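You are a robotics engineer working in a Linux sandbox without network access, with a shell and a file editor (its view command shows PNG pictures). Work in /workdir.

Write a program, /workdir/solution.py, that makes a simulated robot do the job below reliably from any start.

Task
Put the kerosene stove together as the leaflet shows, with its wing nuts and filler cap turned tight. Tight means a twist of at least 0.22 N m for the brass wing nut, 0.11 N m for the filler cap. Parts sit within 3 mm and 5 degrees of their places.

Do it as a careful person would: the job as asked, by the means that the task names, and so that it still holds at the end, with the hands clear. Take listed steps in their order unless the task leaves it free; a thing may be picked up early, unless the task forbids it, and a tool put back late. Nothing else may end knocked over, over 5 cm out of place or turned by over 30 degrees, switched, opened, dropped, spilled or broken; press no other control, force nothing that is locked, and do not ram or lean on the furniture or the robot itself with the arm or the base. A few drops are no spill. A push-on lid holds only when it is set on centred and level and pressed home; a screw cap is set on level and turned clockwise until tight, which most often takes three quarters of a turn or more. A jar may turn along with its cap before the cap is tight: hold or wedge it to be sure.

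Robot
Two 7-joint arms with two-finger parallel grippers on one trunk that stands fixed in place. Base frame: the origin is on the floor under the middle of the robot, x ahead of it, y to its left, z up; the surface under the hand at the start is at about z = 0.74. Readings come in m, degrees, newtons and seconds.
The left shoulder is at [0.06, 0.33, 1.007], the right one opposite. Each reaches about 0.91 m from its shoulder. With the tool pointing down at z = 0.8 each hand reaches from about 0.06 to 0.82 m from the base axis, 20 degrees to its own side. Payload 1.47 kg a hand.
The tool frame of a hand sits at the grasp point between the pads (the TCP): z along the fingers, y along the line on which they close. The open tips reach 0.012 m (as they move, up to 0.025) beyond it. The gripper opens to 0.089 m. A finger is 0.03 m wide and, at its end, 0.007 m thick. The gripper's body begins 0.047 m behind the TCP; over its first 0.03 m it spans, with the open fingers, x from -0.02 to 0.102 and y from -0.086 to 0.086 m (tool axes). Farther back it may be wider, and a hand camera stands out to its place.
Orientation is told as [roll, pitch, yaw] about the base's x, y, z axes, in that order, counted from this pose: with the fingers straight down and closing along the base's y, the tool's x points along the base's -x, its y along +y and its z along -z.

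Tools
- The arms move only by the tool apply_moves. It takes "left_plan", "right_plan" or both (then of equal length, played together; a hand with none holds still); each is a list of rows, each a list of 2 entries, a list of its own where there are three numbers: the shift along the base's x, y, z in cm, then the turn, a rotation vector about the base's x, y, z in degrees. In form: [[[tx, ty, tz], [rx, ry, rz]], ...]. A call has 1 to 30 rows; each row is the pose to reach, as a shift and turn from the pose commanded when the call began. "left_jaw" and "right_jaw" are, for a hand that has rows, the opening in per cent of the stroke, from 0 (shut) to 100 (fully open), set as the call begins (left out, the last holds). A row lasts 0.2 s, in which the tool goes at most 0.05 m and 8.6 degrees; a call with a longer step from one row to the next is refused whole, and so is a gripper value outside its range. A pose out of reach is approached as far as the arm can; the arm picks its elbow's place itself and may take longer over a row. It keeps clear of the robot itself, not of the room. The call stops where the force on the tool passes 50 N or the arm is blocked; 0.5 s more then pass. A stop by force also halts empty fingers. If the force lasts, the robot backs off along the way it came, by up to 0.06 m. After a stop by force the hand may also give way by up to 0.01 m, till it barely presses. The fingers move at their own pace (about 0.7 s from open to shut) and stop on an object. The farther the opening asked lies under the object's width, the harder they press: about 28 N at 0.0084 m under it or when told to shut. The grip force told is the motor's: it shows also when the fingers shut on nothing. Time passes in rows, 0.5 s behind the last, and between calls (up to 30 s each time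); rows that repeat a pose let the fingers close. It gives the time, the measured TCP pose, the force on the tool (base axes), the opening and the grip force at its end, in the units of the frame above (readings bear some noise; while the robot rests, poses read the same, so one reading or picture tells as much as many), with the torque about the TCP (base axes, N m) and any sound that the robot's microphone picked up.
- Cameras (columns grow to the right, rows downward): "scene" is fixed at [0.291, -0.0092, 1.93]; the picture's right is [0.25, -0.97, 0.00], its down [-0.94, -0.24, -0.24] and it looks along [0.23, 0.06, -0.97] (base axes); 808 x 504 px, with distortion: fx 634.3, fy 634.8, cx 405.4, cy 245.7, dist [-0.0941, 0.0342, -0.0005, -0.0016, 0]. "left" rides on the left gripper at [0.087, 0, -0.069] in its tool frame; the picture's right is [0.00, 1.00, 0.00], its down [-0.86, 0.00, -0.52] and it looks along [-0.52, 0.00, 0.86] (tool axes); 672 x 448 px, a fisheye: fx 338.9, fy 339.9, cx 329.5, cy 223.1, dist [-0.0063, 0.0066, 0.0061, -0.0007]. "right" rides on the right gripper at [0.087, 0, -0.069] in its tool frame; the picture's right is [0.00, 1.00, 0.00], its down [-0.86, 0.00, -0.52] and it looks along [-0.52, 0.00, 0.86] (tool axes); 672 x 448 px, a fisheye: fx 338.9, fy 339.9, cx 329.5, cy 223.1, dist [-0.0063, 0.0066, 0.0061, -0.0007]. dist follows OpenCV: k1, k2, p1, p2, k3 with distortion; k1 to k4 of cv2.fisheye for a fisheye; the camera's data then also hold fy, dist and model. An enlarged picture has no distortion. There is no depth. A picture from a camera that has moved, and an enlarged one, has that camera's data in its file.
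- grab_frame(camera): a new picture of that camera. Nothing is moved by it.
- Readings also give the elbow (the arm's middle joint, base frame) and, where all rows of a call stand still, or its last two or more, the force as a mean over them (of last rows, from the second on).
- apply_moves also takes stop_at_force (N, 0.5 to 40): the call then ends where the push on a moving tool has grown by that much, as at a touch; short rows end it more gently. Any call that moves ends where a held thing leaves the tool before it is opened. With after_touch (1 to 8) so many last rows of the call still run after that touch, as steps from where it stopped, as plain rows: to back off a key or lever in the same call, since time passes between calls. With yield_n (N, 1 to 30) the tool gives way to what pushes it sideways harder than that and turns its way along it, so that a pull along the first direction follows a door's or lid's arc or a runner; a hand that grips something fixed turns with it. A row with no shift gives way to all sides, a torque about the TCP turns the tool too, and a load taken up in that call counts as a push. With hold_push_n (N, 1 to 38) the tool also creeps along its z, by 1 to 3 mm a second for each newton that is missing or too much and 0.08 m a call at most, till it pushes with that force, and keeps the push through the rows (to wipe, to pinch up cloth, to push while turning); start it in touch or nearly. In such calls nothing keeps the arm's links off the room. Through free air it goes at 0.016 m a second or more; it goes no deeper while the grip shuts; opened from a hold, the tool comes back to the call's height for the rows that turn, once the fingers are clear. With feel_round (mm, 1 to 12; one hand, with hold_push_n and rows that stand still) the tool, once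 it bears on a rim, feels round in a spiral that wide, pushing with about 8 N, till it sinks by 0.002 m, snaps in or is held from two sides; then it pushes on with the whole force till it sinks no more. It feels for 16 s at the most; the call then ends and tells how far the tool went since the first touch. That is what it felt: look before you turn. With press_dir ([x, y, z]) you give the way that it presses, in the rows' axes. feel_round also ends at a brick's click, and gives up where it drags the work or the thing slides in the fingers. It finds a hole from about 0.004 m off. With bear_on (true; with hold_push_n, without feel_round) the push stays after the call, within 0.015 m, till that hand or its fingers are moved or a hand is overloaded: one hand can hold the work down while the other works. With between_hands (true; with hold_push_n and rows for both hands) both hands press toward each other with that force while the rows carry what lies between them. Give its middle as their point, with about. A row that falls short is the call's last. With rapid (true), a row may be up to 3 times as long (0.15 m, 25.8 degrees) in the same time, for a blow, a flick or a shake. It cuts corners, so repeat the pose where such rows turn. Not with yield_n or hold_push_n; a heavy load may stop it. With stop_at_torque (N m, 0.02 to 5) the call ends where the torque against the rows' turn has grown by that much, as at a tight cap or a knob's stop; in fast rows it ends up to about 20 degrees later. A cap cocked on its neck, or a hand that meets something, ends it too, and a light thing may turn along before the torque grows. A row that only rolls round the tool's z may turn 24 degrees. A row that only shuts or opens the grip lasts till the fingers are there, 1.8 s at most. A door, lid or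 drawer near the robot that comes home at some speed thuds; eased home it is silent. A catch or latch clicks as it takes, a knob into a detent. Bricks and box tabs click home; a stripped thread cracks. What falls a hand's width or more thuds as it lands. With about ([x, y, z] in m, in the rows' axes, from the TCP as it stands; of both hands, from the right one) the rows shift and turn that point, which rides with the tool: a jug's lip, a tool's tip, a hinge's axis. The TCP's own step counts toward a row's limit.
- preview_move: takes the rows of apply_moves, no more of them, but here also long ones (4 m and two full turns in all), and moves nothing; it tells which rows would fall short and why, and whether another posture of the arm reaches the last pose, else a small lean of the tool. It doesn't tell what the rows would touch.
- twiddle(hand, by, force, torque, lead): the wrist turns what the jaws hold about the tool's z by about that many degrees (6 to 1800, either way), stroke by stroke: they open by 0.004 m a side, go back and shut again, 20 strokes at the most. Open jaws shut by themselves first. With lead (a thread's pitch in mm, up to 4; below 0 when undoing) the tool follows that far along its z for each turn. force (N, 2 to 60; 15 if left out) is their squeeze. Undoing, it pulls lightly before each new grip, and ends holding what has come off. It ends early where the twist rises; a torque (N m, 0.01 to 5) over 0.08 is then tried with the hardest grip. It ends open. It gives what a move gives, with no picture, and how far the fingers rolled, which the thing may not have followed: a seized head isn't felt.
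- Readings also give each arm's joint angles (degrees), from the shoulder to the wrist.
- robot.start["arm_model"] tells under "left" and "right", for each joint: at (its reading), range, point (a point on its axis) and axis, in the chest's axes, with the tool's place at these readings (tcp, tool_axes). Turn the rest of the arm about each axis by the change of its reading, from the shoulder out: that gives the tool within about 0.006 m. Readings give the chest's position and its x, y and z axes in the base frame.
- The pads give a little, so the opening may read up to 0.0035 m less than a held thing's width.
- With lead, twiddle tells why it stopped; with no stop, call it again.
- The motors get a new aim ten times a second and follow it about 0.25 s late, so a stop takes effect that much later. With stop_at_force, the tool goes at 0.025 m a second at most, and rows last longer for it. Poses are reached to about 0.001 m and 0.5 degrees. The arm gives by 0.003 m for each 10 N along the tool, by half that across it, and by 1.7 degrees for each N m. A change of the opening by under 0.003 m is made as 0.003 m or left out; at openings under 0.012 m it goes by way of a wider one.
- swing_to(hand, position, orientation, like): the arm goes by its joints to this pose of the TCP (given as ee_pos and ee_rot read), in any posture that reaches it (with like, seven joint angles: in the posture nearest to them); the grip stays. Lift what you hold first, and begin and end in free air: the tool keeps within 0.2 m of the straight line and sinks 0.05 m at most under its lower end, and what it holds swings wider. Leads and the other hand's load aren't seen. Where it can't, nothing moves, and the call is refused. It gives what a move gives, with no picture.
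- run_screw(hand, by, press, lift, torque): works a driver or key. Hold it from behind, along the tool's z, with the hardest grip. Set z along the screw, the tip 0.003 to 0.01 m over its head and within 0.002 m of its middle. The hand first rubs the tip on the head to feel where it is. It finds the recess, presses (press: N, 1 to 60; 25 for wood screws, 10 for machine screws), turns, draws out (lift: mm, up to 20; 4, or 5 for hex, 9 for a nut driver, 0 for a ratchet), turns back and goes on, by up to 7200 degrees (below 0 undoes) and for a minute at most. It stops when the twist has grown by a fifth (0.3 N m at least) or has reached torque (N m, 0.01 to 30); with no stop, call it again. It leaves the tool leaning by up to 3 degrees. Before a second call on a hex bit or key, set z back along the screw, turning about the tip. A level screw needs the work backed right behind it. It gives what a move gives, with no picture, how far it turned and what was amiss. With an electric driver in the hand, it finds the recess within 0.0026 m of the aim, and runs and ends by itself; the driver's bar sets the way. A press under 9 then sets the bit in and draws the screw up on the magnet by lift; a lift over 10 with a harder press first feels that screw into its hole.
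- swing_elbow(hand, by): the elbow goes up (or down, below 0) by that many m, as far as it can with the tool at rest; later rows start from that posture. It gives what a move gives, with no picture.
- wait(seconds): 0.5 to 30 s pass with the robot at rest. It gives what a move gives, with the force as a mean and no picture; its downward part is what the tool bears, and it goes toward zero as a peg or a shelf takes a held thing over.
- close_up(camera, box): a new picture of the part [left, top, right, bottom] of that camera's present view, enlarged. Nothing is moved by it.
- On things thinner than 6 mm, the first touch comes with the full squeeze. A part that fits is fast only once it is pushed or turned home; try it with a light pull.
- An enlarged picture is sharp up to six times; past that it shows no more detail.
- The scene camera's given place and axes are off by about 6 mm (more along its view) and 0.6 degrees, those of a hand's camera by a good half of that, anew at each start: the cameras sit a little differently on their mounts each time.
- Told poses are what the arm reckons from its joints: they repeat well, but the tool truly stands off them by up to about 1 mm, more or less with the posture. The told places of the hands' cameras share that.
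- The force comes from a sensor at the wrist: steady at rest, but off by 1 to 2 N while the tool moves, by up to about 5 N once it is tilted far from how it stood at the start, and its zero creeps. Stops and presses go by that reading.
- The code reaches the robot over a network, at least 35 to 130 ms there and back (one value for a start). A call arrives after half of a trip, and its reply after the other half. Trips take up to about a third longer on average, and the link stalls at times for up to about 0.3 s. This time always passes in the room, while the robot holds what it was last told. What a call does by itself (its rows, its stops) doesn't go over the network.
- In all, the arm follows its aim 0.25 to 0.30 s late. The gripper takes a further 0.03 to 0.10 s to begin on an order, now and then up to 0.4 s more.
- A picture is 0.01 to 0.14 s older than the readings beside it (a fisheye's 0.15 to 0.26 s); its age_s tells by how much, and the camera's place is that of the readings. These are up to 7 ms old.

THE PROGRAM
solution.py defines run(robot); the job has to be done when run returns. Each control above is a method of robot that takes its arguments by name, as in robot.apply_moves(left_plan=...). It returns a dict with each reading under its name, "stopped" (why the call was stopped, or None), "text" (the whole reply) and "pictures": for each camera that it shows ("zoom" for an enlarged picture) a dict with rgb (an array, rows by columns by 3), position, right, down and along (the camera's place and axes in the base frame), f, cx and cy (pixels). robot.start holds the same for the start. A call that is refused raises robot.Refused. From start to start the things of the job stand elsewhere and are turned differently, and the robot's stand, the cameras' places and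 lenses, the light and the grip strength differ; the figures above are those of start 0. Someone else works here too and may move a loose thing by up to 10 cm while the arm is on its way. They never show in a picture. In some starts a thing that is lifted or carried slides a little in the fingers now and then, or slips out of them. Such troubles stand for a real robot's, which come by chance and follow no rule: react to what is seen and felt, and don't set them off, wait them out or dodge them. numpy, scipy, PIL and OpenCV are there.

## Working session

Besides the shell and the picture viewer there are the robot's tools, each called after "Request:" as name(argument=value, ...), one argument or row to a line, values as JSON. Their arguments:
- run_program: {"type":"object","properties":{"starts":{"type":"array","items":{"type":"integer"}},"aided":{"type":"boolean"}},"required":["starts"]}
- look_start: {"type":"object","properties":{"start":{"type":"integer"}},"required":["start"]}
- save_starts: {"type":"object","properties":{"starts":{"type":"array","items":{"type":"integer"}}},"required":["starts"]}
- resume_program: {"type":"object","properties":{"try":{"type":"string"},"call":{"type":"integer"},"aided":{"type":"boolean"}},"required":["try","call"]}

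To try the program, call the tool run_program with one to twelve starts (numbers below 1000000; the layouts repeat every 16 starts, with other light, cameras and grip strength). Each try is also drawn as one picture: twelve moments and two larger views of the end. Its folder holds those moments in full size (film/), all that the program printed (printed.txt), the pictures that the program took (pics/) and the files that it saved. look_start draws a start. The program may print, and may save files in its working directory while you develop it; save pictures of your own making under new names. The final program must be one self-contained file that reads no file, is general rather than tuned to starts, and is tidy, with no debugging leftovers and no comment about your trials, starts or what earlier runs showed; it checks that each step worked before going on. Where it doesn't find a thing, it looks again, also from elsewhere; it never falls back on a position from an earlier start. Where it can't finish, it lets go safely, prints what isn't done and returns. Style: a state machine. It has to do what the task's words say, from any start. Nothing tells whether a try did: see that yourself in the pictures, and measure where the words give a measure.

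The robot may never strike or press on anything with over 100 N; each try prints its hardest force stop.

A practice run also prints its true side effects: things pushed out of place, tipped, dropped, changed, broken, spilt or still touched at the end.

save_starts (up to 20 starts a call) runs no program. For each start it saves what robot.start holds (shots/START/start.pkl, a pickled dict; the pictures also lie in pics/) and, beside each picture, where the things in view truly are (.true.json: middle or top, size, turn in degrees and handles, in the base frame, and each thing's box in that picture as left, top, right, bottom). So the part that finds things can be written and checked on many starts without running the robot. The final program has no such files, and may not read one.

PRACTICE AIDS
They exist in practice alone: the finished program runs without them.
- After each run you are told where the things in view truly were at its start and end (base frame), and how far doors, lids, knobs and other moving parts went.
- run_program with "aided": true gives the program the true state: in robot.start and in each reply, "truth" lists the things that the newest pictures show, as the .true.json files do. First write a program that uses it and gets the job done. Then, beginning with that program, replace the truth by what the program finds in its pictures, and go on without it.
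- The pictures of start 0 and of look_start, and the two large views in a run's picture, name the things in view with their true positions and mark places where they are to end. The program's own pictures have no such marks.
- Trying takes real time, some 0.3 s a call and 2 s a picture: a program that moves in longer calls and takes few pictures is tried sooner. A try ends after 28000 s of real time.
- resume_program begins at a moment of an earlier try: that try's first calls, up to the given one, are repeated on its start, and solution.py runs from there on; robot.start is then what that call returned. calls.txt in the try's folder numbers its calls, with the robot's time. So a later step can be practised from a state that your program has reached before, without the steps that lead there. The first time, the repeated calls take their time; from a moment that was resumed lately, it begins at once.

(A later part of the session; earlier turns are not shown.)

Request:
run_program(
  starts=[173,174,175,176,177,178,179,180,181,182,183,184],
)

```text
start 173: the program ran to its end; ended at 1598 s after 794 calls; force stops 0; side effects: none; picture: runs/067_start173/film.png
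truly, at the start (base frame, m): stove tank middle [0.575, 0.05, 0.845], turned -90.0 degrees; stove wick middle [0.442, 0.409, 0.778], turned -95.0 degrees; stove wick middle [0.439, 0.377, 0.778], turned -95.0 degrees; stove wick middle [0.436, 0.346, 0.778], turned -95.0 degrees; stove wick middle [0.434, 0.314, 0.778], turned -95.0 degrees; stove wick middle [0.431, 0.282, 0.778], turned -95.0 degrees; stove wick middle [0.428, 0.25, 0.778], turned -95.0 degrees; fuel dipstick middle [0.375, 0.341, 0.746], turned -1.0 degrees; narrow flame sleeve middle [0.61, -0.355, 0.774], turned -68.0 degrees; flame spreader middle [0.635, -0.485, 0.754], turned 152.0 degrees; wide flame sleeve middle [0.429, -0.325, 0.779], turned -57.0 degrees; stove chimney middle [0.455, -0.149, 0.782], turned -95.0 degrees; stove top plate middle [0.626, 0.346, 0.746], turned -98.0 degrees; pan ring middle [0.665, -0.177, 0.76], turned -88.0 degrees; brass wing nut middle [0.427, 0.153, 0.749], turned 93.0 degrees; brass wing nut middle [0.426, 0.11, 0.749], turned 170.0 degrees
truly, at the end (base frame, m): stove tank middle [0.57, 0.059, 0.845], turned -88.0 degrees; stove wick middle [0.571, 0.025, 0.83], turned -99.0 degrees; stove wick middle [0.6, 0.043, 0.83], turned -43.0 degrees; stove wick middle [0.599, 0.077, 0.83], turned 17.0 degrees; stove wick middle [0.569, 0.093, 0.83], turned -87.0 degrees; stove wick middle [0.54, 0.075, 0.83], turned 152.0 degrees; fuel dipstick middle [0.62, -0.021, 0.825], turned -148.0 degrees; narrow flame sleeve middle [0.569, 0.058, 0.872], turned -81.0 degrees; flame spreader middle [0.57, 0.058, 0.912], turned -160.0 degrees; wide flame sleeve middle [0.57, 0.06, 0.877], turned -114.0 degrees; stove chimney middle [0.57, 0.058, 0.88], turned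 -95.0 degrees; stove top plate middle [0.569, 0.058, 0.936], turned -88.0 degrees; pan ring middle [0.566, 0.049, 0.946], turned -105.0 degrees; brass wing nut middle [0.666, 0.063, 0.942], turned -13.0 degrees; brass wing nut middle [0.525, -0.026, 0.942], turned -145.0 degrees; brass wing nut middle [0.519, 0.14, 0.942], turned 108.0 degrees
Setback: the hand met something on its way down to the nut.
Done: wick.
Done: wick.
Done: wick.
Done: wick.
Done: wick.
Done: wick.
Done: dipstick.
Done: cap.
Done: narrow sleeve.
Done: spreader.
Done: wide sleeve.
Done: chimney.
Setback: the fingers didn't close on the nut as they should.
The nut stands elsewhere now.
Done: plate.
Done: nut.
Done: nut.
Done: nut.
Done: pan ring.
The stove is put together.

start 174: the program ran to its end; ended at 1633 s after 770 calls; force stops 0; side effects: none; picture: runs/067_start174/film.png
truly, at the start (base frame, m): stove tank middle [0.653, 0.205, 0.845], turned -92.0 degrees; stove wick middle [0.411, 0.544, 0.778], turned -93.0 degrees; stove wick middle [0.41, 0.512, 0.778], turned -93.0 degrees; stove wick middle [0.408, 0.48, 0.778], turned -93.0 degrees; stove wick middle [0.406, 0.448, 0.778], turned -93.0 degrees; stove wick middle [0.405, 0.416, 0.778], turned -93.0 degrees; stove wick middle [0.403, 0.384, 0.778], turned -93.0 degrees; fuel dipstick middle [0.387, 0.653, 0.746], turned -76.0 degrees; narrow flame sleeve middle [0.557, -0.304, 0.774], turned -111.0 degrees; flame spreader middle [0.669, -0.262, 0.754], turned 165.0 degrees; wide flame sleeve middle [0.48, -0.134, 0.779], turned 87.0 degrees; stove chimney middle [0.434, 0.031, 0.782], turned -94.0 degrees; stove top plate middle [0.606, 0.599, 0.746], turned 174.0 degrees; pan ring middle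 [0.651, -0.027, 0.76], turned -93.0 degrees; brass wing nut middle [0.697, 0.364, 0.749], turned 173.0 degrees; brass wing nut middle [0.451, 0.18, 0.749], turned 140.0 degrees
truly, at the end (base frame, m): stove tank middle [0.616, 0.216, 0.845], turned -93.0 degrees; stove wick middle [0.615, 0.183, 0.83], turned -90.0 degrees; stove wick middle [0.645, 0.198, 0.83], turned 145.0 degrees; stove wick middle [0.586, 0.201, 0.83], turned 27.0 degrees; fuel dipstick middle [0.659, 0.132, 0.825], turned 161.0 degrees; narrow flame sleeve middle [0.617, 0.217, 0.872], turned -158.0 degrees; flame spreader middle [0.618, 0.216, 0.912], turned -64.0 degrees; wide flame sleeve middle [0.617, 0.216, 0.877], turned -157.0 degrees; stove chimney middle [0.617, 0.217, 0.88], turned 7.0 degrees; stove top plate middle [0.618, 0.217, 0.936], turned 27.0 degrees; pan ring middle [0.609, 0.218, 0.946], turned 177.0 degrees; brass wing nut middle [0.712, 0.211, 0.942], turned -24.0 degrees; brass wing nut middle [0.573, 0.302, 0.942], turned 92.0 degrees; brass wing nut middle [0.564, 0.136, 0.942], turned -140.0 degrees; filler cap middle [0.524, 0.222, 0.811], turned 79.0 degrees; wick block middle [0.407, 0.454, 0.755], turned -93.0 degrees
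Done: wick.
Done: wick.
Done: wick.
Done: wick.
Done: wick.
Done: wick.
Done: dipstick.
Done: cap.
Setback: the fingers didn't close on the narrow sleeve as they should.
The narrow sleeve stands elsewhere now.
Done: narrow sleeve.
Done: spreader.
Done: wide sleeve.
Done: chimney.
Done: plate.
Done: nut.
Done: nut.
Done: nut.
Done: pan ring.
The stove is put together.

start 175: the program ran to its end; ended at 1479 s after 725 calls; force stops 0; side effects: none; picture: runs/067_start175/film.png
truly, at the start (base frame, m): stove tank middle [0.555, 0.099, 0.845], turned -94.0 degrees; stove wick middle [0.376, 0.454, 0.778], turned -90.0 degrees; stove wick middle [0.375, 0.422, 0.778], turned -90.0 degrees; stove wick middle [0.375, 0.39, 0.778], turned -90.0 degrees; stove wick middle [0.375, 0.358, 0.778], turned -90.0 degrees; stove wick middle [0.375, 0.326, 0.778], turned -90.0 degrees; stove wick middle [0.374, 0.294, 0.778], turned -90.0 degrees; fuel dipstick middle [0.318, 0.053, 0.746], turned -107.0 degrees; narrow flame sleeve middle [0.542, -0.413, 0.774], turned 172.0 degrees; flame spreader middle [0.427, -0.222, 0.754], turned 98.0 degrees; wide flame sleeve middle [0.42, -0.348, 0.779], turned -128.0 degrees; stove chimney middle [0.403, -0.1, 0.782], turned -90.0 degrees; stove top plate middle [0.579, 0.406, 0.746], turned -68.0 degrees; pan ring middle [0.594, -0.149, 0.76], turned -92.0 degrees; brass wing nut middle [0.36, 0.182, 0.749], turned -176.0 degrees; brass wing nut middle [0.312, 0.343, 0.749], turned 98.0 degrees
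truly, at the end (base frame, m): stove tank middle [0.555, 0.099, 0.845], turned -94.0 degrees; stove wick middle [0.585, 0.114, 0.83], turned 25.0 degrees; stove wick middle [0.557, 0.134, 0.83], turned -97.0 degrees; stove wick middle [0.526, 0.118, 0.83], turned 147.0 degrees; fuel dipstick middle [0.596, 0.014, 0.825], turned -170.0 degrees; narrow flame sleeve middle [0.555, 0.099, 0.872], turned 94.0 degrees; flame spreader middle [0.556, 0.098, 0.912], turned 153.0 degrees; wide flame sleeve middle [0.555, 0.099, 0.877], turned -180.0 degrees; stove chimney middle [0.555, 0.1, 0.88], turned 25.0 degrees; stove top plate middle [0.554, 0.098, 0.936], turned -94.0 degrees; pan ring middle [0.562, 0.104, 0.946], turned 32.0 degrees; brass wing nut middle [0.513, 0.186, 0.942], turned -81.0 degrees; brass wing nut middle [0.501, 0.02, 0.942], turned -154.0 degrees; brass wing nut middle [0.651, 0.093, 0.942], turned 174.0 degrees; filler cap middle [0.462, 0.106, 0.811], turned -79.0 degrees; wick block middle [0.375, 0.364, 0.755], turned -90.0 degrees
Done: wick.
Done: wick.
Done: wick.
Done: wick.
Done: wick.
Done: wick.
Done: dipstick.
Done: cap.
Done: narrow sleeve.
Done: spreader.
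Done: wide sleeve.
Done: chimney.
Done: plate.
Done: nut.
Done: nut.
Done: nut.
Setback: the hand met something on its way down to the pan ring.
The pan ring stands elsewhere now.
Done: pan ring.
The stove is put together.

start 176: the program ran to its end; ended at 1514 s after 741 calls; force stops 0; side effects: none; picture: runs/067_start176/film.png
truly, at the start (base frame, m): stove tank middle [0.564, 0.18, 0.845], turned -74.0 degrees; stove wick middle [0.374, 0.5, 0.778], turned -93.0 degrees; stove wick middle [0.372, 0.468, 0.778], turned -93.0 degrees; stove wick middle [0.371, 0.436, 0.778], turned -93.0 degrees; stove wick middle [0.369, 0.404, 0.778], turned -93.0 degrees; stove wick middle [0.368, 0.372, 0.778], turned -93.0 degrees; stove wick middle [0.366, 0.34, 0.778], turned -93.0 degrees; fuel dipstick middle [0.347, 0.596, 0.746], turned -128.0 degrees; narrow flame sleeve middle [0.434, -0.197, 0.774], turned -118.0 degrees; flame spreader middle [0.531, -0.257, 0.754], turned 176.0 degrees; wide flame sleeve middle [0.505, -0.381, 0.779], turned 106.0 degrees; stove chimney middle [0.384, -0.048, 0.782], turned -88.0 degrees; stove top plate middle [0.565, 0.492, 0.746], turned 102.0 degrees; pan ring middle [0.605, -0.1, 0.76], turned -84.0 degrees; brass wing nut middle [0.392, 0.222, 0.749], turned -74.0 degrees; brass wing nut middle [0.366, 0.089, 0.749], turned -141.0 degrees
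truly, at the end (base frame, m): stove tank middle [0.564, 0.18, 0.845], turned -74.0 degrees; stove wick middle [0.573, 0.148, 0.83], turned 105.0 degrees; stove wick middle [0.597, 0.172, 0.83], turned 166.0 degrees; stove wick middle [0.531, 0.189, 0.83], turned 166.0 degrees; stove wick middle [0.54, 0.156, 0.83], turned 159.0 degrees; fuel dipstick middle [0.632, 0.114, 0.825], turned -179.0 degrees; narrow flame sleeve middle [0.564, 0.181, 0.872], turned 168.0 degrees; flame spreader middle [0.564, 0.181, 0.912], turned 131.0 degrees; wide flame sleeve middle [0.565, 0.181, 0.877], turned -163.0 degrees; stove chimney middle [0.565, 0.18, 0.88], turned 4.0 degrees; stove top plate middle [0.564, 0.179, 0.936], turned 166.0 degrees; pan ring middle [0.556, 0.176, 0.946], turned -164.0 degrees; brass wing nut middle [0.656, 0.207, 0.942], turned 178.0 degrees; brass wing nut middle [0.541, 0.087, 0.942], turned -132.0 degrees; brass wing nut middle [0.495, 0.247, 0.942], turned 104.0 degrees; filler cap middle [0.475, 0.155, 0.811], turned 105.0 degrees
Done: wick.
Done: wick.
Done: wick.
Done: wick.
Done: wick.
Done: wick.
Done: dipstick.
Done: cap.
Done: narrow sleeve.
Done: spreader.
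Done: wide sleeve.
Done: chimney.
Done: plate.
Done: nut.
Done: nut.
Done: nut.
Done: pan ring.
The stove is put together.

start 177: the program ran to its end; ended at 1732 s after 814 calls; force stops 0; side effects: none; picture: runs/067_start177/film.png
truly, at the start (base frame, m): stove tank middle [0.411, 0.009, 0.845], turned -88.0 degrees; stove wick middle [0.299, 0.357, 0.778], turned -89.0 degrees; stove wick middle [0.299, 0.325, 0.778], turned -89.0 degrees; stove wick middle [0.299, 0.293, 0.778], turned -89.0 degrees; stove wick middle [0.3, 0.261, 0.778], turned -89.0 degrees; stove wick middle [0.3, 0.229, 0.778], turned -89.0 degrees; stove wick middle [0.3, 0.197, 0.778], turned -89.0 degrees; fuel dipstick middle [0.233, 0.414, 0.746], turned -82.0 degrees; narrow flame sleeve middle [0.406, -0.406, 0.774], turned 67.0 degrees; flame spreader middle [0.501, -0.43, 0.754], turned 51.0 degrees; wide flame sleeve middle [0.284, -0.437, 0.779], turned -92.0 degrees; stove chimney middle [0.301, -0.273, 0.782], turned -112.0 degrees; stove top plate middle [0.553, 0.31, 0.746], turned -166.0 degrees; pan ring middle [0.518, -0.229, 0.76], turned -84.0 degrees; brass wing nut middle [0.301, 0.428, 0.749], turned -2.0 degrees; brass wing nut middle [0.243, 0.109, 0.749], turned -87.0 degrees
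truly, at the end (base frame, m): stove tank middle [0.411, 0.009, 0.845], turned -88.0 degrees; stove wick middle [0.411, -0.025, 0.83], turned 91.0 degrees; stove wick middle [0.382, -0.009, 0.83], turned -147.0 degrees; fuel dipstick middle [0.46, -0.072, 0.825], turned -103.0 degrees; narrow flame sleeve middle [0.411, 0.009, 0.872], turned 9.0 degrees; flame spreader middle [0.411, 0.009, 0.912], turned 141.0 degrees; wide flame sleeve middle [0.411, 0.01, 0.877], turned 16.0 degrees; stove chimney middle [0.41, 0.009, 0.88], turned -120.0 degrees; stove top plate middle [0.411, 0.007, 0.936], turned -88.0 degrees; pan ring middle [0.409, -0.002, 0.946], turned -106.0 degrees; brass wing nut middle [0.36, 0.09, 0.942], turned -76.0 degrees; brass wing nut middle [0.507, 0.011, 0.942], turned 164.0 degrees; brass wing nut middle [0.365, -0.076, 0.942], turned -136.0 degrees; filler cap middle [0.318, 0.006, 0.811], turned 161.0 degrees; wick block middle [0.299, 0.267, 0.755], turned -89.0 degrees
Done: wick.
Done: wick.
Done: wick.
Done: wick.
Done: wick.
Done: wick.
The dipstick stands elsewhere now.
Done: dipstick.
Setback: the fingers didn't close on the cap as they should.
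The cap stands elsewhere now.
Done: cap.
Done: narrow sleeve.
Done: spreader.
Done: wide sleeve.
Setback: the chimney didn't come up with the hand.
Done: chimney.
Setback: the nut didn't come up with the hand.
Done: plate.
Done: nut.
Done: nut.
Done: nut.
Done: pan ring.
The stove is put together.

start 178: the program ran to its end; ended at 1718 s after 810 calls; force stops 0; side effects: none; picture: runs/067_start178/film.png
truly, at the start (base frame, m): stove tank middle [0.638, 0.077, 0.845], turned 178.0 degrees; stove wick middle [0.441, 0.343, 0.778], turned -89.0 degrees; stove wick middle [0.441, 0.311, 0.778], turned -89.0 degrees; stove wick middle [0.442, 0.279, 0.778], turned -89.0 degrees; stove wick middle [0.443, 0.247, 0.778], turned -89.0 degrees; stove wick middle [0.443, 0.215, 0.778], turned -89.0 degrees; stove wick middle [0.444, 0.183, 0.778], turned -89.0 degrees; fuel dipstick middle [0.36, 0.344, 0.745], turned 79.0 degrees; narrow flame sleeve middle [0.561, -0.472, 0.774], turned 175.0 degrees; flame spreader middle [0.66, -0.419, 0.754], turned 173.0 degrees; wide flame sleeve middle [0.469, -0.335, 0.779], turned 19.0 degrees; stove chimney middle [0.42, -0.188, 0.782], turned 166.0 degrees; stove top plate middle [0.71, 0.405, 0.746], turned -116.0 degrees; pan ring middle [0.651, -0.25, 0.76], turned 6.0 degrees; brass wing nut middle [0.409, 0.017, 0.749], turned 39.0 degrees; brass wing nut middle [0.483, 0.007, 0.749], turned -67.0 degrees
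truly, at the end (base frame, m): stove tank middle [0.615, 0.105, 0.845], turned -177.0 degrees; stove wick middle [0.581, 0.103, 0.83], turned -177.0 degrees; stove wick middle [0.6, 0.074, 0.83], turned 62.0 degrees; stove wick middle [0.649, 0.106, 0.83], turned -175.0 degrees; stove wick middle [0.63, 0.135, 0.83], turned -94.0 degrees; stove wick middle [0.596, 0.133, 0.83], turned 123.0 degrees; fuel dipstick middle [0.536, 0.054, 0.825], turned 124.0 degrees; flame spreader middle [0.615, 0.105, 0.912], turned -30.0 degrees; wide flame sleeve middle [0.614, 0.105, 0.877], turned 7.0 degrees; stove chimney middle [0.614, 0.104, 0.88], turned 168.0 degrees; stove top plate middle [0.616, 0.106, 0.936], turned -177.0 degrees; pan ring middle [0.608, 0.109, 0.946], turned 165.0 degrees; brass wing nut middle [0.529, 0.148, 0.942], turned 136.0 degrees; brass wing nut middle [0.62, 0.009, 0.942], turned -131.0 degrees; brass wing nut middle [0.695, 0.157, 0.942], turned -163.0 degrees; filler cap middle [0.61, 0.197, 0.811], turned -44.0 degrees
Done: wick.
Done: wick.
Done: wick.
Done: wick.
Done: wick.
Done: wick.
Done: dipstick.
Done: cap.
Done: narrow sleeve.
Setback: the right hand was stopped on its way (stopped in row 11 (right hand): the held thing left the tool; the commanded pose is now the measured one).
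Setback: the spreader didn't come up with the hand.
Done: spreader.
Done: wide sleeve.
Done: chimney.
Done: plate.
Done: nut.
Done: nut.
Done: nut.
Setback: the pan ring didn't come up with the hand.
Setback: the right hand was stopped on its way (stopped in row 4 (right hand): the held thing left the tool; the commanded pose is now the measured one).
Done: pan ring.
The stove is put together.

start 179: the program ran to its end; ended at 1660 s after 828 calls; force stops 0; side effects: none; picture: runs/067_start179/film.png
truly, at the start (base frame, m): stove tank middle [0.725, 0.15, 0.845], turned -90.0 degrees; stove wick middle [0.571, 0.518, 0.778], turned -80.0 degrees; stove wick middle [0.577, 0.487, 0.778], turned -80.0 degrees; stove wick middle [0.583, 0.455, 0.778], turned -80.0 degrees; stove wick middle [0.588, 0.424, 0.778], turned -80.0 degrees; stove wick middle [0.594, 0.392, 0.778], turned -80.0 degrees; stove wick middle [0.6, 0.361, 0.778], turned -80.0 degrees; fuel dipstick middle [0.707, 0.34, 0.746], turned -172.0 degrees; narrow flame sleeve middle [0.627, -0.342, 0.774], turned 107.0 degrees; flame spreader middle [0.779, -0.343, 0.754], turned 126.0 degrees; wide flame sleeve middle [0.614, -0.222, 0.779], turned 15.0 degrees; stove chimney middle [0.607, -0.067, 0.782], turned -82.0 degrees; stove top plate middle [0.787, 0.519, 0.746], turned -178.0 degrees; pan ring middle [0.814, -0.117, 0.76], turned -94.0 degrees; brass wing nut middle [0.84, 0.329, 0.749], turned -114.0 degrees; brass wing nut middle [0.558, 0.276, 0.749], turned -145.0 degrees
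truly, at the end (base frame, m): stove tank middle [0.597, 0.159, 0.845], turned -98.0 degrees; stove wick middle [0.592, 0.125, 0.83], turned -97.0 degrees; stove wick middle [0.624, 0.138, 0.83], turned 143.0 degrees; stove wick middle [0.629, 0.172, 0.83], turned 21.0 degrees; stove wick middle [0.601, 0.192, 0.83], turned -97.0 degrees; stove wick middle [0.57, 0.18, 0.83], turned 143.0 degrees; stove wick middle [0.566, 0.146, 0.83], turned -158.0 degrees; fuel dipstick middle [0.633, 0.072, 0.825], turned 157.0 degrees; narrow flame sleeve middle [0.597, 0.158, 0.872], turned -125.0 degrees; flame spreader middle [0.597, 0.159, 0.912], turned 133.0 degrees; wide flame sleeve middle [0.597, 0.159, 0.877], turned -3.0 degrees; stove chimney middle [0.597, 0.159, 0.88], turned 15.0 degrees; stove top plate middle [0.596, 0.16, 0.936], turned 143.0 degrees; pan ring middle [0.603, 0.154, 0.946], turned -43.0 degrees; brass wing nut middle [0.561, 0.248, 0.942], turned 171.0 degrees; brass wing nut middle [0.539, 0.083, 0.942], turned -159.0 degrees
Done: wick.
Done: wick.
Done: wick.
Done: wick.
Done: wick.
Done: wick.
Done: dipstick.
Done: cap.
Done: narrow sleeve.
Done: spreader.
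Done: wide sleeve.
Done: chimney.
Done: plate.
Done: nut.
Done: nut.
Done: nut.
Done: pan ring.
The stove is put together.

start 180: the program ran to its end; ended at 1514 s after 738 calls; force stops 0; side effects: none; picture: runs/067_start180/film.png
truly, at the start (base frame, m): stove tank middle [0.498, 0.05, 0.845], turned -94.0 degrees; stove wick middle [0.342, 0.406, 0.778], turned -88.0 degrees; stove wick middle [0.342, 0.374, 0.778], turned -88.0 degrees; stove wick middle [0.343, 0.342, 0.778], turned -88.0 degrees; stove wick middle [0.344, 0.31, 0.778], turned -88.0 degrees; stove wick middle [0.345, 0.278, 0.778], turned -88.0 degrees; stove wick middle [0.346, 0.246, 0.778], turned -88.0 degrees; fuel dipstick middle [0.312, 0.467, 0.746], turned 71.0 degrees; narrow flame sleeve middle [0.463, -0.431, 0.774], turned 41.0 degrees; flame spreader middle [0.551, -0.403, 0.754], turned 112.0 degrees; wide flame sleeve middle [0.342, -0.399, 0.779], turned 42.0 degrees; stove chimney middle [0.335, -0.161, 0.782], turned -95.0 degrees; stove top plate middle [0.583, 0.352, 0.746], turned -77.0 degrees; pan ring middle [0.552, -0.216, 0.76], turned -95.0 degrees; brass wing nut middle [0.409, 0.457, 0.749], turned -62.0 degrees; brass wing nut middle [0.33, 0.099, 0.749], turned 156.0 degrees
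truly, at the end (base frame, m): stove tank middle [0.498, 0.05, 0.845], turned -94.0 degrees; stove wick middle [0.496, 0.016, 0.83], turned 86.0 degrees; stove wick middle [0.526, 0.031, 0.83], turned -49.0 degrees; stove wick middle [0.529, 0.065, 0.83], turned 28.0 degrees; stove wick middle [0.5, 0.084, 0.83], turned -109.0 degrees; stove wick middle [0.47, 0.069, 0.83], turned 101.0 degrees; fuel dipstick middle [0.539, -0.035, 0.825], turned 176.0 degrees; narrow flame sleeve middle [0.498, 0.049, 0.872], turned 22.0 degrees; flame spreader middle [0.498, 0.049, 0.912], turned 123.0 degrees; wide flame sleeve middle [0.499, 0.05, 0.877], turned -126.0 degrees; stove chimney middle [0.498, 0.05, 0.88], turned 52.0 degrees; stove top plate middle [0.499, 0.049, 0.936], turned 146.0 degrees; pan ring middle [0.507, 0.043, 0.946], turned -40.0 degrees; brass wing nut middle [0.456, 0.136, 0.942], turned 99.0 degrees; brass wing nut middle [0.594, 0.044, 0.942], turned -20.0 degrees; brass wing nut middle [0.445, -0.03, 0.942], turned -151.0 degrees
Done: wick.
Done: wick.
Done: wick.
Done: wick.
Done: wick.
Done: wick.
Done: dipstick.
Done: cap.
Done: narrow sleeve.
Done: spreader.
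Done: wide sleeve.
Done: chimney.
Done: plate.
Done: nut.
Done: nut.
Done: nut.
Done: pan ring.
The stove is put together.

start 181: the program ran to its end; ended at 1906 s after 896 calls; force stops 0; side effects: none; picture: runs/067_start181/film.png
truly, at the start (base frame, m): stove tank middle [0.482, 0.057, 0.845], turned -90.0 degrees; stove wick middle [0.335, 0.479, 0.778], turned -82.0 degrees; stove wick middle [0.34, 0.448, 0.778], turned -82.0 degrees; stove wick middle [0.344, 0.416, 0.778], turned -82.0 degrees; stove wick middle [0.349, 0.384, 0.778], turned -82.0 degrees; stove wick middle [0.353, 0.353, 0.778], turned -82.0 degrees; stove wick middle [0.358, 0.321, 0.778], turned -82.0 degrees; fuel dipstick middle [0.325, 0.311, 0.746], turned -170.0 degrees; narrow flame sleeve middle [0.438, -0.412, 0.774], turned -22.0 degrees; flame spreader middle [0.543, -0.424, 0.754], turned 110.0 degrees; wide flame sleeve middle [0.324, -0.384, 0.779], turned -16.0 degrees; stove chimney middle [0.342, -0.165, 0.782], turned -92.0 degrees; stove top plate middle [0.552, 0.33, 0.746], turned 93.0 degrees; pan ring middle [0.548, -0.227, 0.76], turned -102.0 degrees; brass wing nut middle [0.283, 0.192, 0.749], turned -19.0 degrees; brass wing nut middle [0.318, -0.029, 0.749], turned 110.0 degrees
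truly, at the end (base frame, m): stove tank middle [0.482, 0.057, 0.845], turned -90.0 degrees; stove wick middle [0.482, 0.091, 0.83], turned -89.0 degrees; stove wick middle [0.453, 0.074, 0.83], turned 150.0 degrees; stove wick middle [0.453, 0.04, 0.83], turned 135.0 degrees; fuel dipstick middle [0.529, -0.025, 0.825], turned 105.0 degrees; narrow flame sleeve middle [0.482, 0.056, 0.872], turned -21.0 degrees; flame spreader middle [0.483, 0.056, 0.912], turned 154.0 degrees; wide flame sleeve middle [0.482, 0.056, 0.877], turned -46.0 degrees; stove chimney middle [0.482, 0.057, 0.88], turned 43.0 degrees; stove top plate middle [0.481, 0.058, 0.936], turned 150.0 degrees; pan ring middle [0.478, 0.067, 0.946], turned 109.0 degrees; brass wing nut middle [0.434, -0.026, 0.942], turned -158.0 degrees; brass wing nut middle [0.434, 0.14, 0.942], turned -99.0 degrees; brass wing nut middle [0.578, 0.056, 0.942], turned 162.0 degrees; filler cap middle [0.389, 0.057, 0.811], turned -14.0 degrees; wick block middle [0.373, 0.391, 0.755], turned -73.0 degrees
Done: wick.
Done: wick.
Done: wick.
Looking again for the wick.
Done: wick.
Done: wick.
Done: wick.
Done: dipstick.
Done: cap.
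Done: narrow sleeve.
Done: spreader.
Done: wide sleeve.
Done: chimney.
Done: plate.
Done: nut.
Done: nut.
Done: nut.
Done: pan ring.
The stove is put together.

start 182: the program ran to its end; ended at 1611 s after 792 calls; force stops 0; side effects: none; picture: runs/067_start182/film.png
truly, at the start (base frame, m): stove tank middle [0.59, 0.128, 0.845], turned -90.0 degrees; stove wick middle [0.426, 0.47, 0.778], turned -94.0 degrees; stove wick middle [0.423, 0.438, 0.778], turned -94.0 degrees; stove wick middle [0.421, 0.406, 0.778], turned -94.0 degrees; stove wick middle [0.418, 0.374, 0.778], turned -94.0 degrees; stove wick middle [0.416, 0.342, 0.778], turned -94.0 degrees; stove wick middle [0.413, 0.31, 0.778], turned -94.0 degrees; fuel dipstick middle [0.455, 0.434, 0.746], turned 164.0 degrees; narrow flame sleeve middle [0.543, -0.365, 0.774], turned -111.0 degrees; flame spreader middle [0.698, -0.393, 0.754], turned -163.0 degrees; wide flame sleeve middle [0.464, -0.256, 0.779], turned -78.0 degrees; stove chimney middle [0.432, -0.109, 0.782], turned -85.0 degrees; stove top plate middle [0.66, 0.447, 0.746], turned -114.0 degrees; pan ring middle [0.656, -0.182, 0.76], turned -101.0 degrees; brass wing nut middle [0.41, 0.198, 0.749], turned -52.0 degrees; brass wing nut middle [0.39, 0.122, 0.749], turned 37.0 degrees
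truly, at the end (base frame, m): stove tank middle [0.59, 0.128, 0.845], turned -90.0 degrees; stove wick middle [0.59, 0.163, 0.83], turned -122.0 degrees; stove wick middle [0.56, 0.145, 0.83], turned 142.0 degrees; stove wick middle [0.56, 0.111, 0.83], turned -15.0 degrees; fuel dipstick middle [0.636, 0.046, 0.825], turned 135.0 degrees; narrow flame sleeve middle [0.59, 0.128, 0.872], turned -113.0 degrees; flame spreader middle [0.59, 0.128, 0.912], turned -164.0 degrees; wide flame sleeve middle [0.589, 0.127, 0.877], turned 75.0 degrees; stove chimney middle [0.59, 0.128, 0.88], turned 35.0 degrees; stove top plate middle [0.59, 0.13, 0.936], turned 150.0 degrees; pan ring middle [0.598, 0.135, 0.946], turned 36.0 degrees; brass wing nut middle [0.541, 0.045, 0.942], turned -142.0 degrees; brass wing nut middle [0.686, 0.128, 0.942], turned 163.0 degrees; brass wing nut middle [0.542, 0.212, 0.942], turned 102.0 degrees; filler cap middle [0.497, 0.129, 0.811], turned -102.0 degrees; wick block middle [0.405, 0.361, 0.755], turned -84.0 degrees
Done: wick.
Done: wick.
Done: wick.
Done: wick.
Done: wick.
Done: wick.
Done: dipstick.
Done: cap.
Setback: the narrow sleeve didn't come up with the hand.
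The narrow sleeve stands elsewhere now.
Done: narrow sleeve.
Done: spreader.
Done: wide sleeve.
Done: chimney.
Done: plate.
Done: nut.
Done: nut.
Done: nut.
Done: pan ring.
The stove is put together.

start 183: the program ran to its end; ended at 1870 s after 878 calls; force stops 0; side effects: none; picture: runs/067_start183/film.png
truly, at the start (base frame, m): stove tank middle [0.625, 0.05, 0.845], turned -90.0 degrees; stove wick middle [0.503, 0.401, 0.778], turned -91.0 degrees; stove wick middle [0.502, 0.369, 0.778], turned -91.0 degrees; stove wick middle [0.502, 0.337, 0.778], turned -91.0 degrees; stove wick middle [0.501, 0.305, 0.778], turned -91.0 degrees; stove wick middle [0.5, 0.273, 0.778], turned -91.0 degrees; stove wick middle [0.499, 0.241, 0.778], turned -91.0 degrees; fuel dipstick middle [0.424, 0.472, 0.746], turned -138.0 degrees; narrow flame sleeve middle [0.773, -0.458, 0.774], turned 50.0 degrees; flame spreader middle [0.593, -0.445, 0.754], turned -96.0 degrees; wide flame sleeve middle [0.515, -0.323, 0.779], turned 160.0 degrees; stove chimney middle [0.503, -0.15, 0.782], turned -90.0 degrees; stove top plate middle [0.698, 0.352, 0.746], turned 163.0 degrees; pan ring middle [0.705, -0.215, 0.76], turned -80.0 degrees; brass wing nut middle [0.428, 0.177, 0.749], turned 95.0 degrees; brass wing nut middle [0.473, 0.127, 0.749], turned -39.0 degrees
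truly, at the end (base frame, m): stove tank middle [0.557, 0.048, 0.845], turned -88.0 degrees; stove wick middle [0.558, 0.014, 0.83], turned -88.0 degrees; stove wick middle [0.587, 0.032, 0.83], turned 152.0 degrees; stove wick middle [0.586, 0.066, 0.83], turned 33.0 degrees; stove wick middle [0.556, 0.082, 0.83], turned -85.0 degrees; stove wick middle [0.527, 0.064, 0.83], turned 153.0 degrees; fuel dipstick middle [0.607, -0.032, 0.825], turned 138.0 degrees; narrow flame sleeve middle [0.557, 0.049, 0.872], turned 23.0 degrees; flame spreader middle [0.557, 0.049, 0.912], turned 117.0 degrees; wide flame sleeve middle [0.557, 0.048, 0.877], turned -62.0 degrees; stove chimney middle [0.557, 0.049, 0.88], turned -73.0 degrees; stove top plate middle [0.556, 0.049, 0.936], turned 152.0 degrees; pan ring middle [0.553, 0.041, 0.946], turned -106.0 degrees; brass wing nut middle [0.512, -0.037, 0.942], turned 73.0 degrees; brass wing nut middle [0.506, 0.129, 0.942], turned -74.0 degrees; brass wing nut middle [0.653, 0.052, 0.942], turned -179.0 degrees
Setback: the right hand was stopped on its way (stopped in row 4 (right hand): the held thing left the tool; the commanded pose is now the measured one).
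Done: wick.
Done: wick.
Done: wick.
Done: wick.
Done: wick.
Done: wick.
Done: dipstick.
Done: cap.
Done: narrow sleeve.
Done: spreader.
Done: wide sleeve.
Done: chimney.
Done: plate.
Setback: the left hand was stopped on its way (stopped in row 11 (left hand): the held thing left the tool; the commanded pose is now the measured one).
Done: nut.
Done: nut.
Done: nut.
Done: pan ring.
The stove is put together.

start 184: the program ran to its end; ended at 1533 s after 743 calls; force stops 1, the hardest at 50 N; side effects: none; picture: runs/067_start184/film.png
truly, at the start (base frame, m): stove tank middle [0.505, 0.015, 0.845], turned -89.0 degrees; stove wick middle [0.376, 0.421, 0.778], turned -81.0 degrees; stove wick middle [0.381, 0.39, 0.778], turned -81.0 degrees; stove wick middle [0.385, 0.358, 0.778], turned -81.0 degrees; stove wick middle [0.39, 0.327, 0.778], turned -81.0 degrees; stove wick middle [0.395, 0.295, 0.778], turned -81.0 degrees; stove wick middle [0.4, 0.263, 0.778], turned -81.0 degrees; fuel dipstick middle [0.332, 0.453, 0.746], turned 117.0 degrees; narrow flame sleeve middle [0.397, -0.494, 0.774], turned -129.0 degrees; flame spreader middle [0.617, -0.436, 0.754], turned -27.0 degrees; wide flame sleeve middle [0.408, -0.353, 0.779], turned -80.0 degrees; stove chimney middle [0.386, -0.186, 0.782], turned -89.0 degrees; stove top plate middle [0.617, 0.37, 0.746], turned -119.0 degrees; pan ring middle [0.594, -0.24, 0.76], turned -98.0 degrees; brass wing nut middle [0.342, -0.086, 0.749], turned -64.0 degrees; brass wing nut middle [0.314, 0.25, 0.749], turned 94.0 degrees
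truly, at the end (base frame, m): stove tank middle [0.505, 0.015, 0.845], turned -89.0 degrees; stove wick middle [0.505, 0.049, 0.83], turned 75.0 degrees; stove wick middle [0.476, 0.031, 0.83], turned 151.0 degrees; stove wick middle [0.476, -0.003, 0.83], turned 16.0 degrees; fuel dipstick middle [0.553, -0.067, 0.825], turned -164.0 degrees; narrow flame sleeve middle [0.505, 0.014, 0.872], turned 172.0 degrees; flame spreader middle [0.506, 0.015, 0.912], turned 168.0 degrees; wide flame sleeve middle [0.505, 0.014, 0.877], turned -109.0 degrees; stove chimney middle [0.505, 0.014, 0.88], turned -134.0 degrees; stove top plate middle [0.505, 0.016, 0.936], turned 150.0 degrees; pan ring middle [0.503, 0.024, 0.946], turned 108.0 degrees; brass wing nut middle [0.456, 0.097, 0.942], turned -77.0 degrees; brass wing nut middle [0.458, -0.069, 0.942], turned 34.0 degrees; brass wing nut middle [0.601, 0.016, 0.942], turned 165.0 degrees; filler cap middle [0.412, 0.013, 0.811], turned 104.0 degrees; wick block middle [0.389, 0.329, 0.755], turned -81.0 degrees
Done: wick.
Done: wick.
Done: wick.
Done: wick.
Done: wick.
Done: wick.
Setback: the fingers didn't close on the dipstick as they should.
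The dipstick stands elsewhere now.
Done: dipstick.
Done: cap.
Done: narrow sleeve.
Done: spreader.
Done: wide sleeve.
Done: chimney.
Done: plate.
Done: nut.
Done: nut.
Done: nut.
Done: pan ring.
The stove is put together.
```

```bash
cd /workdir && md5sum solution.py && wc -l solution.py && ls && ls -d */ | head -30 && ls runs 2>/dev/null | tail -15
```

```text
68c369c53abb6320d851f231a465d3e0  solution.py
2567 solution.py
bak
dev
log.txt
pics
runs
shots
solution.py
src
start0
v
bak/
dev/
pics/
runs/
shots/
src/
start0/
v/
066_start166
066_start167
066_start169
067_start173
067_start174
067_start175
067_start176
067_start177
067_start178
067_start179
067_start180
067_start181
067_start182
067_start183
067_start184
```

```bash
cd /workdir/runs/067_start184 && ls && cat printed.txt | head -40 && grep -n -i -E "stop|force" calls.txt | grep -v -i "stop_at" | head -30; wc -l calls.txt; head -5 calls.txt | cut -c1-300
```

```text
calls.txt
film
film.png
pics
printed.txt
solution.py
Done: wick.
Done: wick.
Done: wick.
Done: wick.
Done: wick.
Done: wick.
Setback: the fingers didn't close on the dipstick as they should.
The dipstick stands elsewhere now.
Done: dipstick.
Done: cap.
Done: narrow sleeve.
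Done: spreader.
Done: wide sleeve.
Done: chimney.
Done: plate.
Done: nut.
Done: nut.
Done: nut.
Done: pan ring.
The stove is put together.
743 calls.txt
1 1.6 s apply_moves
2 3.6 s apply_moves
3 7.3 s swing_to
4 10.9 s swing_to
5 12.3 s swing_to
```

View /workdir/runs/067_start184/film.png

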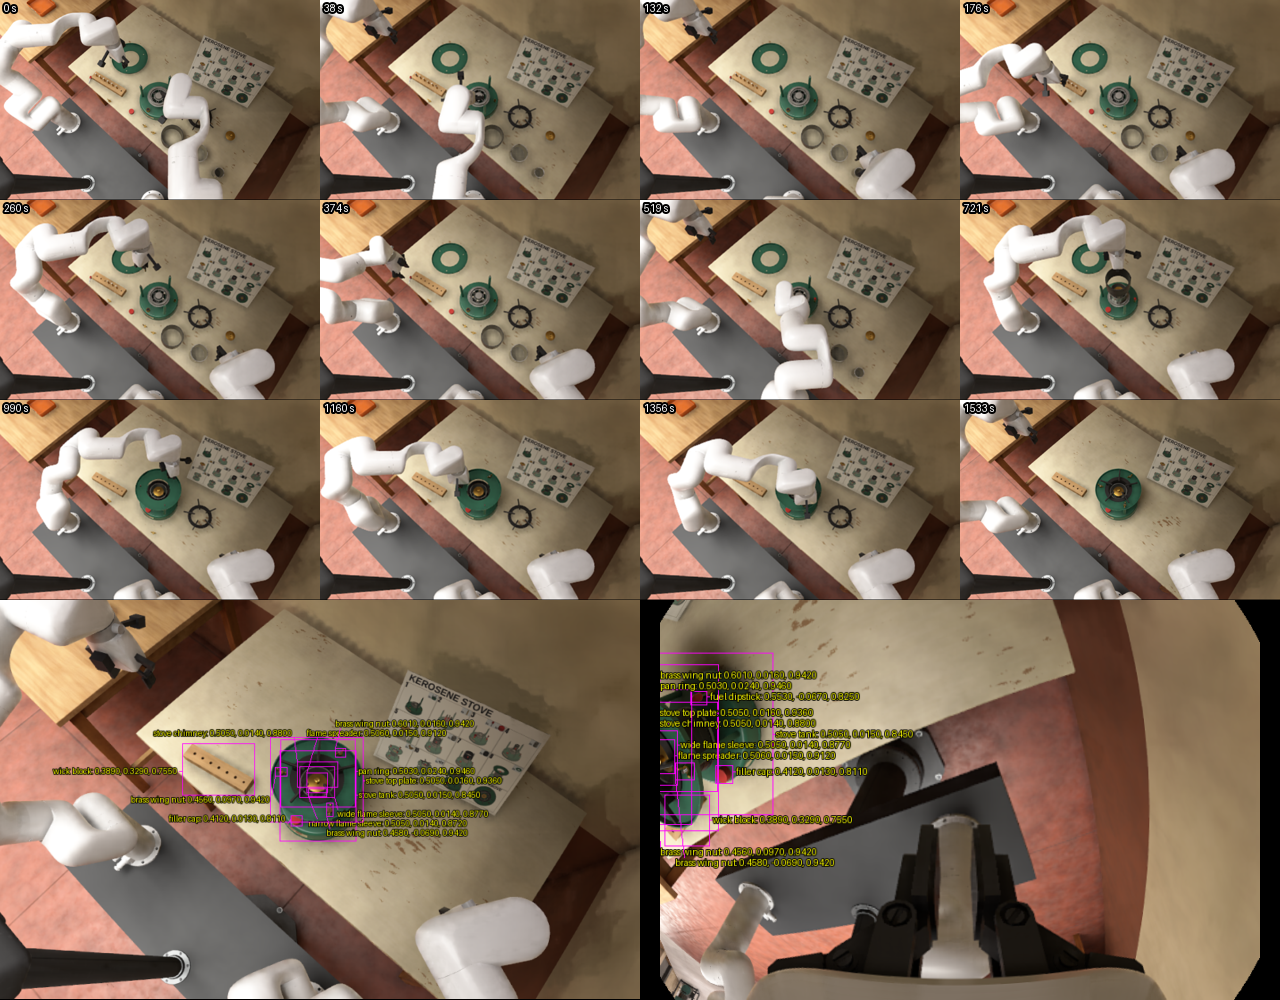

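```bash
cd /workdir && cat dev/hooks.py && cat dev/build.sh && ls runs/067_start184/pics | wc -l
```

```text
# ---- development hooks
import pickle as _pk, time as _time, sys as _sys, os as _os, builtins as _bi, traceback as _tb
import warnings as _w; _w.filterwarnings('ignore',message='Gimbal')
np.set_printoptions(precision=4,suppress=True,linewidth=170)
_log=open('log.txt','w',buffering=1); _n=[0]; _t0=_time.time(); _B=[None]
def log(*a): _bi.print(*a,file=_log)
def print(*a):
    log('>>',*a)
    if not a[0].startswith('Done'): _bi.print(f'#{_n[0]}',*a)
def mm(p): return (np.asarray(p)*1000).round(1)
_call=Link.call
def _f(v,d=1,k=1): return ','.join(f'{x*k:.{d}f}' for x in v)
def _logged(self,control,**k):
    r=_call(self,control,**k); _n[0]+=1
    if control in('grab_frame','close_up'): return r
    side='left' if 'left_plan' in k or k.get('hand')=='left' else 'right' if 'right_plan' in k or k.get('hand')=='right' else getattr(self,'side','left'); self.side=side
    g=lambda n:r.get(f'{side}_{n}')
    opts=' '.join(f"{a.split('_')[-1]}={b:.3g}" if isinstance(b,float) else f"{a.split('_')[-1]}={b}" for a,b in k.items() if 'plan' not in a and a not in('like','position','orientation','hand'))
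    st=(r['stopped'] or ''); st=st.split('): ')[-1][:26] if st else ''
    log(f"#{_n[0]} t{r['time']:.0f} {side[0]}{len(k.get(side+'_plan',[])) or control} {opts} P{_f(g('ee_pos'),1,1000)} R{_f(g('ee_rot'))} F{_f(g('ft_force'))} T{_f(g('wrist_torque'),2)} w{g('width')*1000:.1f}/{g('grip_force'):.0f} {st}",*['SOUND '+l[:90] for l in r['text'].splitlines() if any(w in l.lower() for w in ('sound','heard','thud','crack','click','microph'))],'| q',_f(g('joint angles'),0))
    return r
Link.call=_logged
def overlay(name,v,things,others=(),scale=1):
    im=cv2.resize(v.rgb,None,fx=scale,fy=scale,interpolation=cv2.INTER_CUBIC)
    for t in things:
        e=v.visible_edges(t,[o for o in others if o is not t])
        for u in v.project(carry(t.pose,e[:,:3])): cv2.circle(im,tuple((((u+0.5)*scale-0.5)*16).round().astype(int).tolist()),12,(0,255,255),-1,cv2.LINE_AA,4)
    cv2.imwrite(f'o{_n[0]:04d}_{name.replace(" ","_")}.jpg',im[...,::-1])
class _P(_pk.Pickler):
    def persistent_id(s,o):
        if isinstance(o,type) and globals().get(o.__name__) is o and o.__module__==Link.__module__: return ('c',o.__name__)
        if isinstance(o,Shape):
            for k,v in SHAPES.items():
                if v is o: return ('s',k)
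        if isinstance(o,Seat) and o in LEAFLET+[ON_THE_TABLE]: return ('l',(LEAFLET+[ON_THE_TABLE]).index(o))
        if o is s.robot: return ('r',0)
        if isinstance(o,np.ndarray) and o.size>50000: return ('n',0)
class _U(_pk.Unpickler):
    def persistent_load(s,p): return globals()[p[1]] if p[0]=='c' else SHAPES[p[1]] if p[0]=='s' else (LEAFLET+[ON_THE_TABLE])[p[1]] if p[0]=='l' else None if p[0]=='n' else s.robot
def save(b,name):
    with open(f'{name}.pkl','wb') as f:
        p=_P(f); p.robot=b.link.robot; p.dump((b,_n[0]))
def restore(path,robot):
    u=_U(open('/workdir/runs/'+path+'.pkl','rb')); u.robot=robot
    b,_n[0]=u.load(); b.link.readings.update(robot.start); _B[0]=b
    for a in b.arms:
        if length(a.aim[:3,3]-a.pose[:3,3])>0.003: log('REPLAY DIVERGED',desc(a.aim),desc(a.pose)); a.aim=a.pose
    return b
def desc(p): return f"[{_f(p[:3,3],1,1000)} | {_f(Rotation.from_matrix(p[:3,:3]).as_euler('xyz',degrees=True))}]"
Match.__repr__=lambda m:f'M({m.share:.2f},{m.count})'
def shot(a,name,half=0.045,z=0.02):
    v=a.look(carry(a.pose,np.array([[0,-half,z],[0,half,z]]))); cv2.imwrite(f's{_n[0]:04d}_{name}.jpg',v.rgb[...,::-1]); return v
def _state(name):
    f=getattr(Builder,name)
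    def g(self):
        _B[0]=self; c=_time.process_time()
        if name=='plan': save(self,f'p{_n[0]:04d}')
        log('==',name,self.seats[0].kind if self.seats else '',f'real {_time.time()-_t0:.0f}')
        r=f(self); e=self.errand
        if name=='plan' and r is State.FETCH: log('  errand',e.thing.kind,e.arm.side,'seat' if e.seat is not ON_THE_TABLE else 'RELAY '+desc(e.goal),f'{e.effort:.1f}',_f(tool_angles(e.thing.pose@e.grip.pose),0),'->',_f(tool_angles(self.target@e.grip.pose),0),f'cpu {_time.process_time()-c:.0f}')
        return r
    setattr(Builder,name,g)
for _s in State:
    if _s is not State.END: _state(_s.value)
_depth=[0]; _solve=solve; _x=[None]
def solve(*a):
    r=_solve(*a); _x[0]=r[0]; return r
def _traced(name):
    f=globals()[name]
    def g(thing,*a,**k):
        _depth[0]+=1
        try: r=f(thing,*a,**k)
        finally: _depth[0]-=1
        if _depth[0]: return r
        try:
            who=_sys._getframe(1).f_code.co_name
            if who=='locate': who=_sys._getframe(2).f_code.co_name
            if name=='search': log('  search',who,thing,a[0].slant,[(round(s,2),desc(t.pose)) for s,t in r])
            elif name=='fit_mount': log('  mount',desc(r[0]),desc(r[1]),r[2])
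            elif name=='wicks_in': log('  wicks',[_f(w.position[:2],0,1000) for w in r])
            else:
                views=a[1] if name=='best_fit' else [a[1]] if name=='search_stove' else [a[0]] if name in('find_held','find_exactly') else a[0]; d=step_between(thing.pose,r[0]); R=np.eye(3)
                if who=='look_at_load': R=views[0].hand.pose[:3,:3]
                log(f'  {name} {who} {thing.kind} {r[1]} d{_f(d[0]@R,1,1000)} r{_f(d[1]@R)} s{_x[0][6]*100:.1f}')
                if views and (who!='review' or r[1].share<SEEN): overlay(f'{who}_{thing.kind}',views[0],[thing.at(r[0])],[o for o in _B[0].bench.things if o is not thing and not(thing.kind==o.kind and thing.kind in('tank','rack','plate')) and not(thing.shape is not SHAPES[thing.kind] and o in _B[0].bench.holders)])
        except Exception as x: log('HOOK ERROR',name,repr(x))
        return r
    globals()[name]=g
for _s in ('fit','best_fit','fit_at_rest','find_exactly','find_askew','find_near','find_lie','find_held','search_stove','search','fit_mount','wicks_in'): _traced(_s)
#!/bin/bash
# build.sh extra.py : library + experiment
cd /workdir
cat src/[a-y]_*.py > dev/lib.py
cat dev/lib.py "$@" > solution.py
270
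```

```bash
cd /workdir && dev/build.sh dev/hooks.py && md5sum solution.py
```

```text
6aaf33e7fe5edffaef6d0a9033dba7d4  solution.py
```

Request:
run_program(
  starts=[184],
)

```text
start 184: the program ran to its end; ended at 1555 s after 745 calls; force stops 0; side effects: none; picture: runs/068_start184/film.png
truly, at the start (base frame, m): stove tank middle [0.505, 0.015, 0.845], turned -89.0 degrees; stove wick middle [0.376, 0.421, 0.778], turned -81.0 degrees; stove wick middle [0.381, 0.39, 0.778], turned -81.0 degrees; stove wick middle [0.385, 0.358, 0.778], turned -81.0 degrees; stove wick middle [0.39, 0.327, 0.778], turned -81.0 degrees; stove wick middle [0.395, 0.295, 0.778], turned -81.0 degrees; stove wick middle [0.4, 0.263, 0.778], turned -81.0 degrees; fuel dipstick middle [0.332, 0.453, 0.746], turned 117.0 degrees; narrow flame sleeve middle [0.397, -0.494, 0.774], turned -129.0 degrees; flame spreader middle [0.617, -0.436, 0.754], turned -27.0 degrees; wide flame sleeve middle [0.408, -0.353, 0.779], turned -80.0 degrees; stove chimney middle [0.386, -0.186, 0.782], turned -89.0 degrees; stove top plate middle [0.617, 0.37, 0.746], turned -119.0 degrees; pan ring middle [0.594, -0.24, 0.76], turned -98.0 degrees; brass wing nut middle [0.342, -0.086, 0.749], turned -64.0 degrees; brass wing nut middle [0.314, 0.25, 0.749], turned 94.0 degrees
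truly, at the end (base frame, m): stove tank middle [0.505, 0.015, 0.845], turned -89.0 degrees; stove wick middle [0.506, -0.02, 0.83], turned 90.0 degrees; stove wick middle [0.505, 0.048, 0.83], turned -89.0 degrees; stove wick middle [0.476, 0.031, 0.83], turned 151.0 degrees; stove wick middle [0.476, -0.003, 0.83], turned 32.0 degrees; fuel dipstick middle [0.553, -0.067, 0.825], turned -165.0 degrees; narrow flame sleeve middle [0.505, 0.014, 0.872], turned -128.0 degrees; flame spreader middle [0.506, 0.015, 0.912], turned 168.0 degrees; wide flame sleeve middle [0.505, 0.015, 0.877], turned -125.0 degrees; stove chimney middle [0.505, 0.015, 0.88], turned -59.0 degrees; stove top plate middle [0.505, 0.016, 0.936], turned 150.0 degrees; pan ring middle [0.503, 0.024, 0.946], turned 109.0 degrees; brass wing nut middle [0.456, 0.097, 0.942], turned -77.0 degrees; brass wing nut middle [0.458, -0.069, 0.942], turned 33.0 degrees; brass wing nut middle [0.601, 0.016, 0.942], turned 165.0 degrees; filler cap middle [0.412, 0.013, 0.811], turned 24.0 degrees
#607 Setback: the fingers didn't close on the nut as they should.
#613 The nut stands elsewhere now.
#745 The stove is put together.
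```

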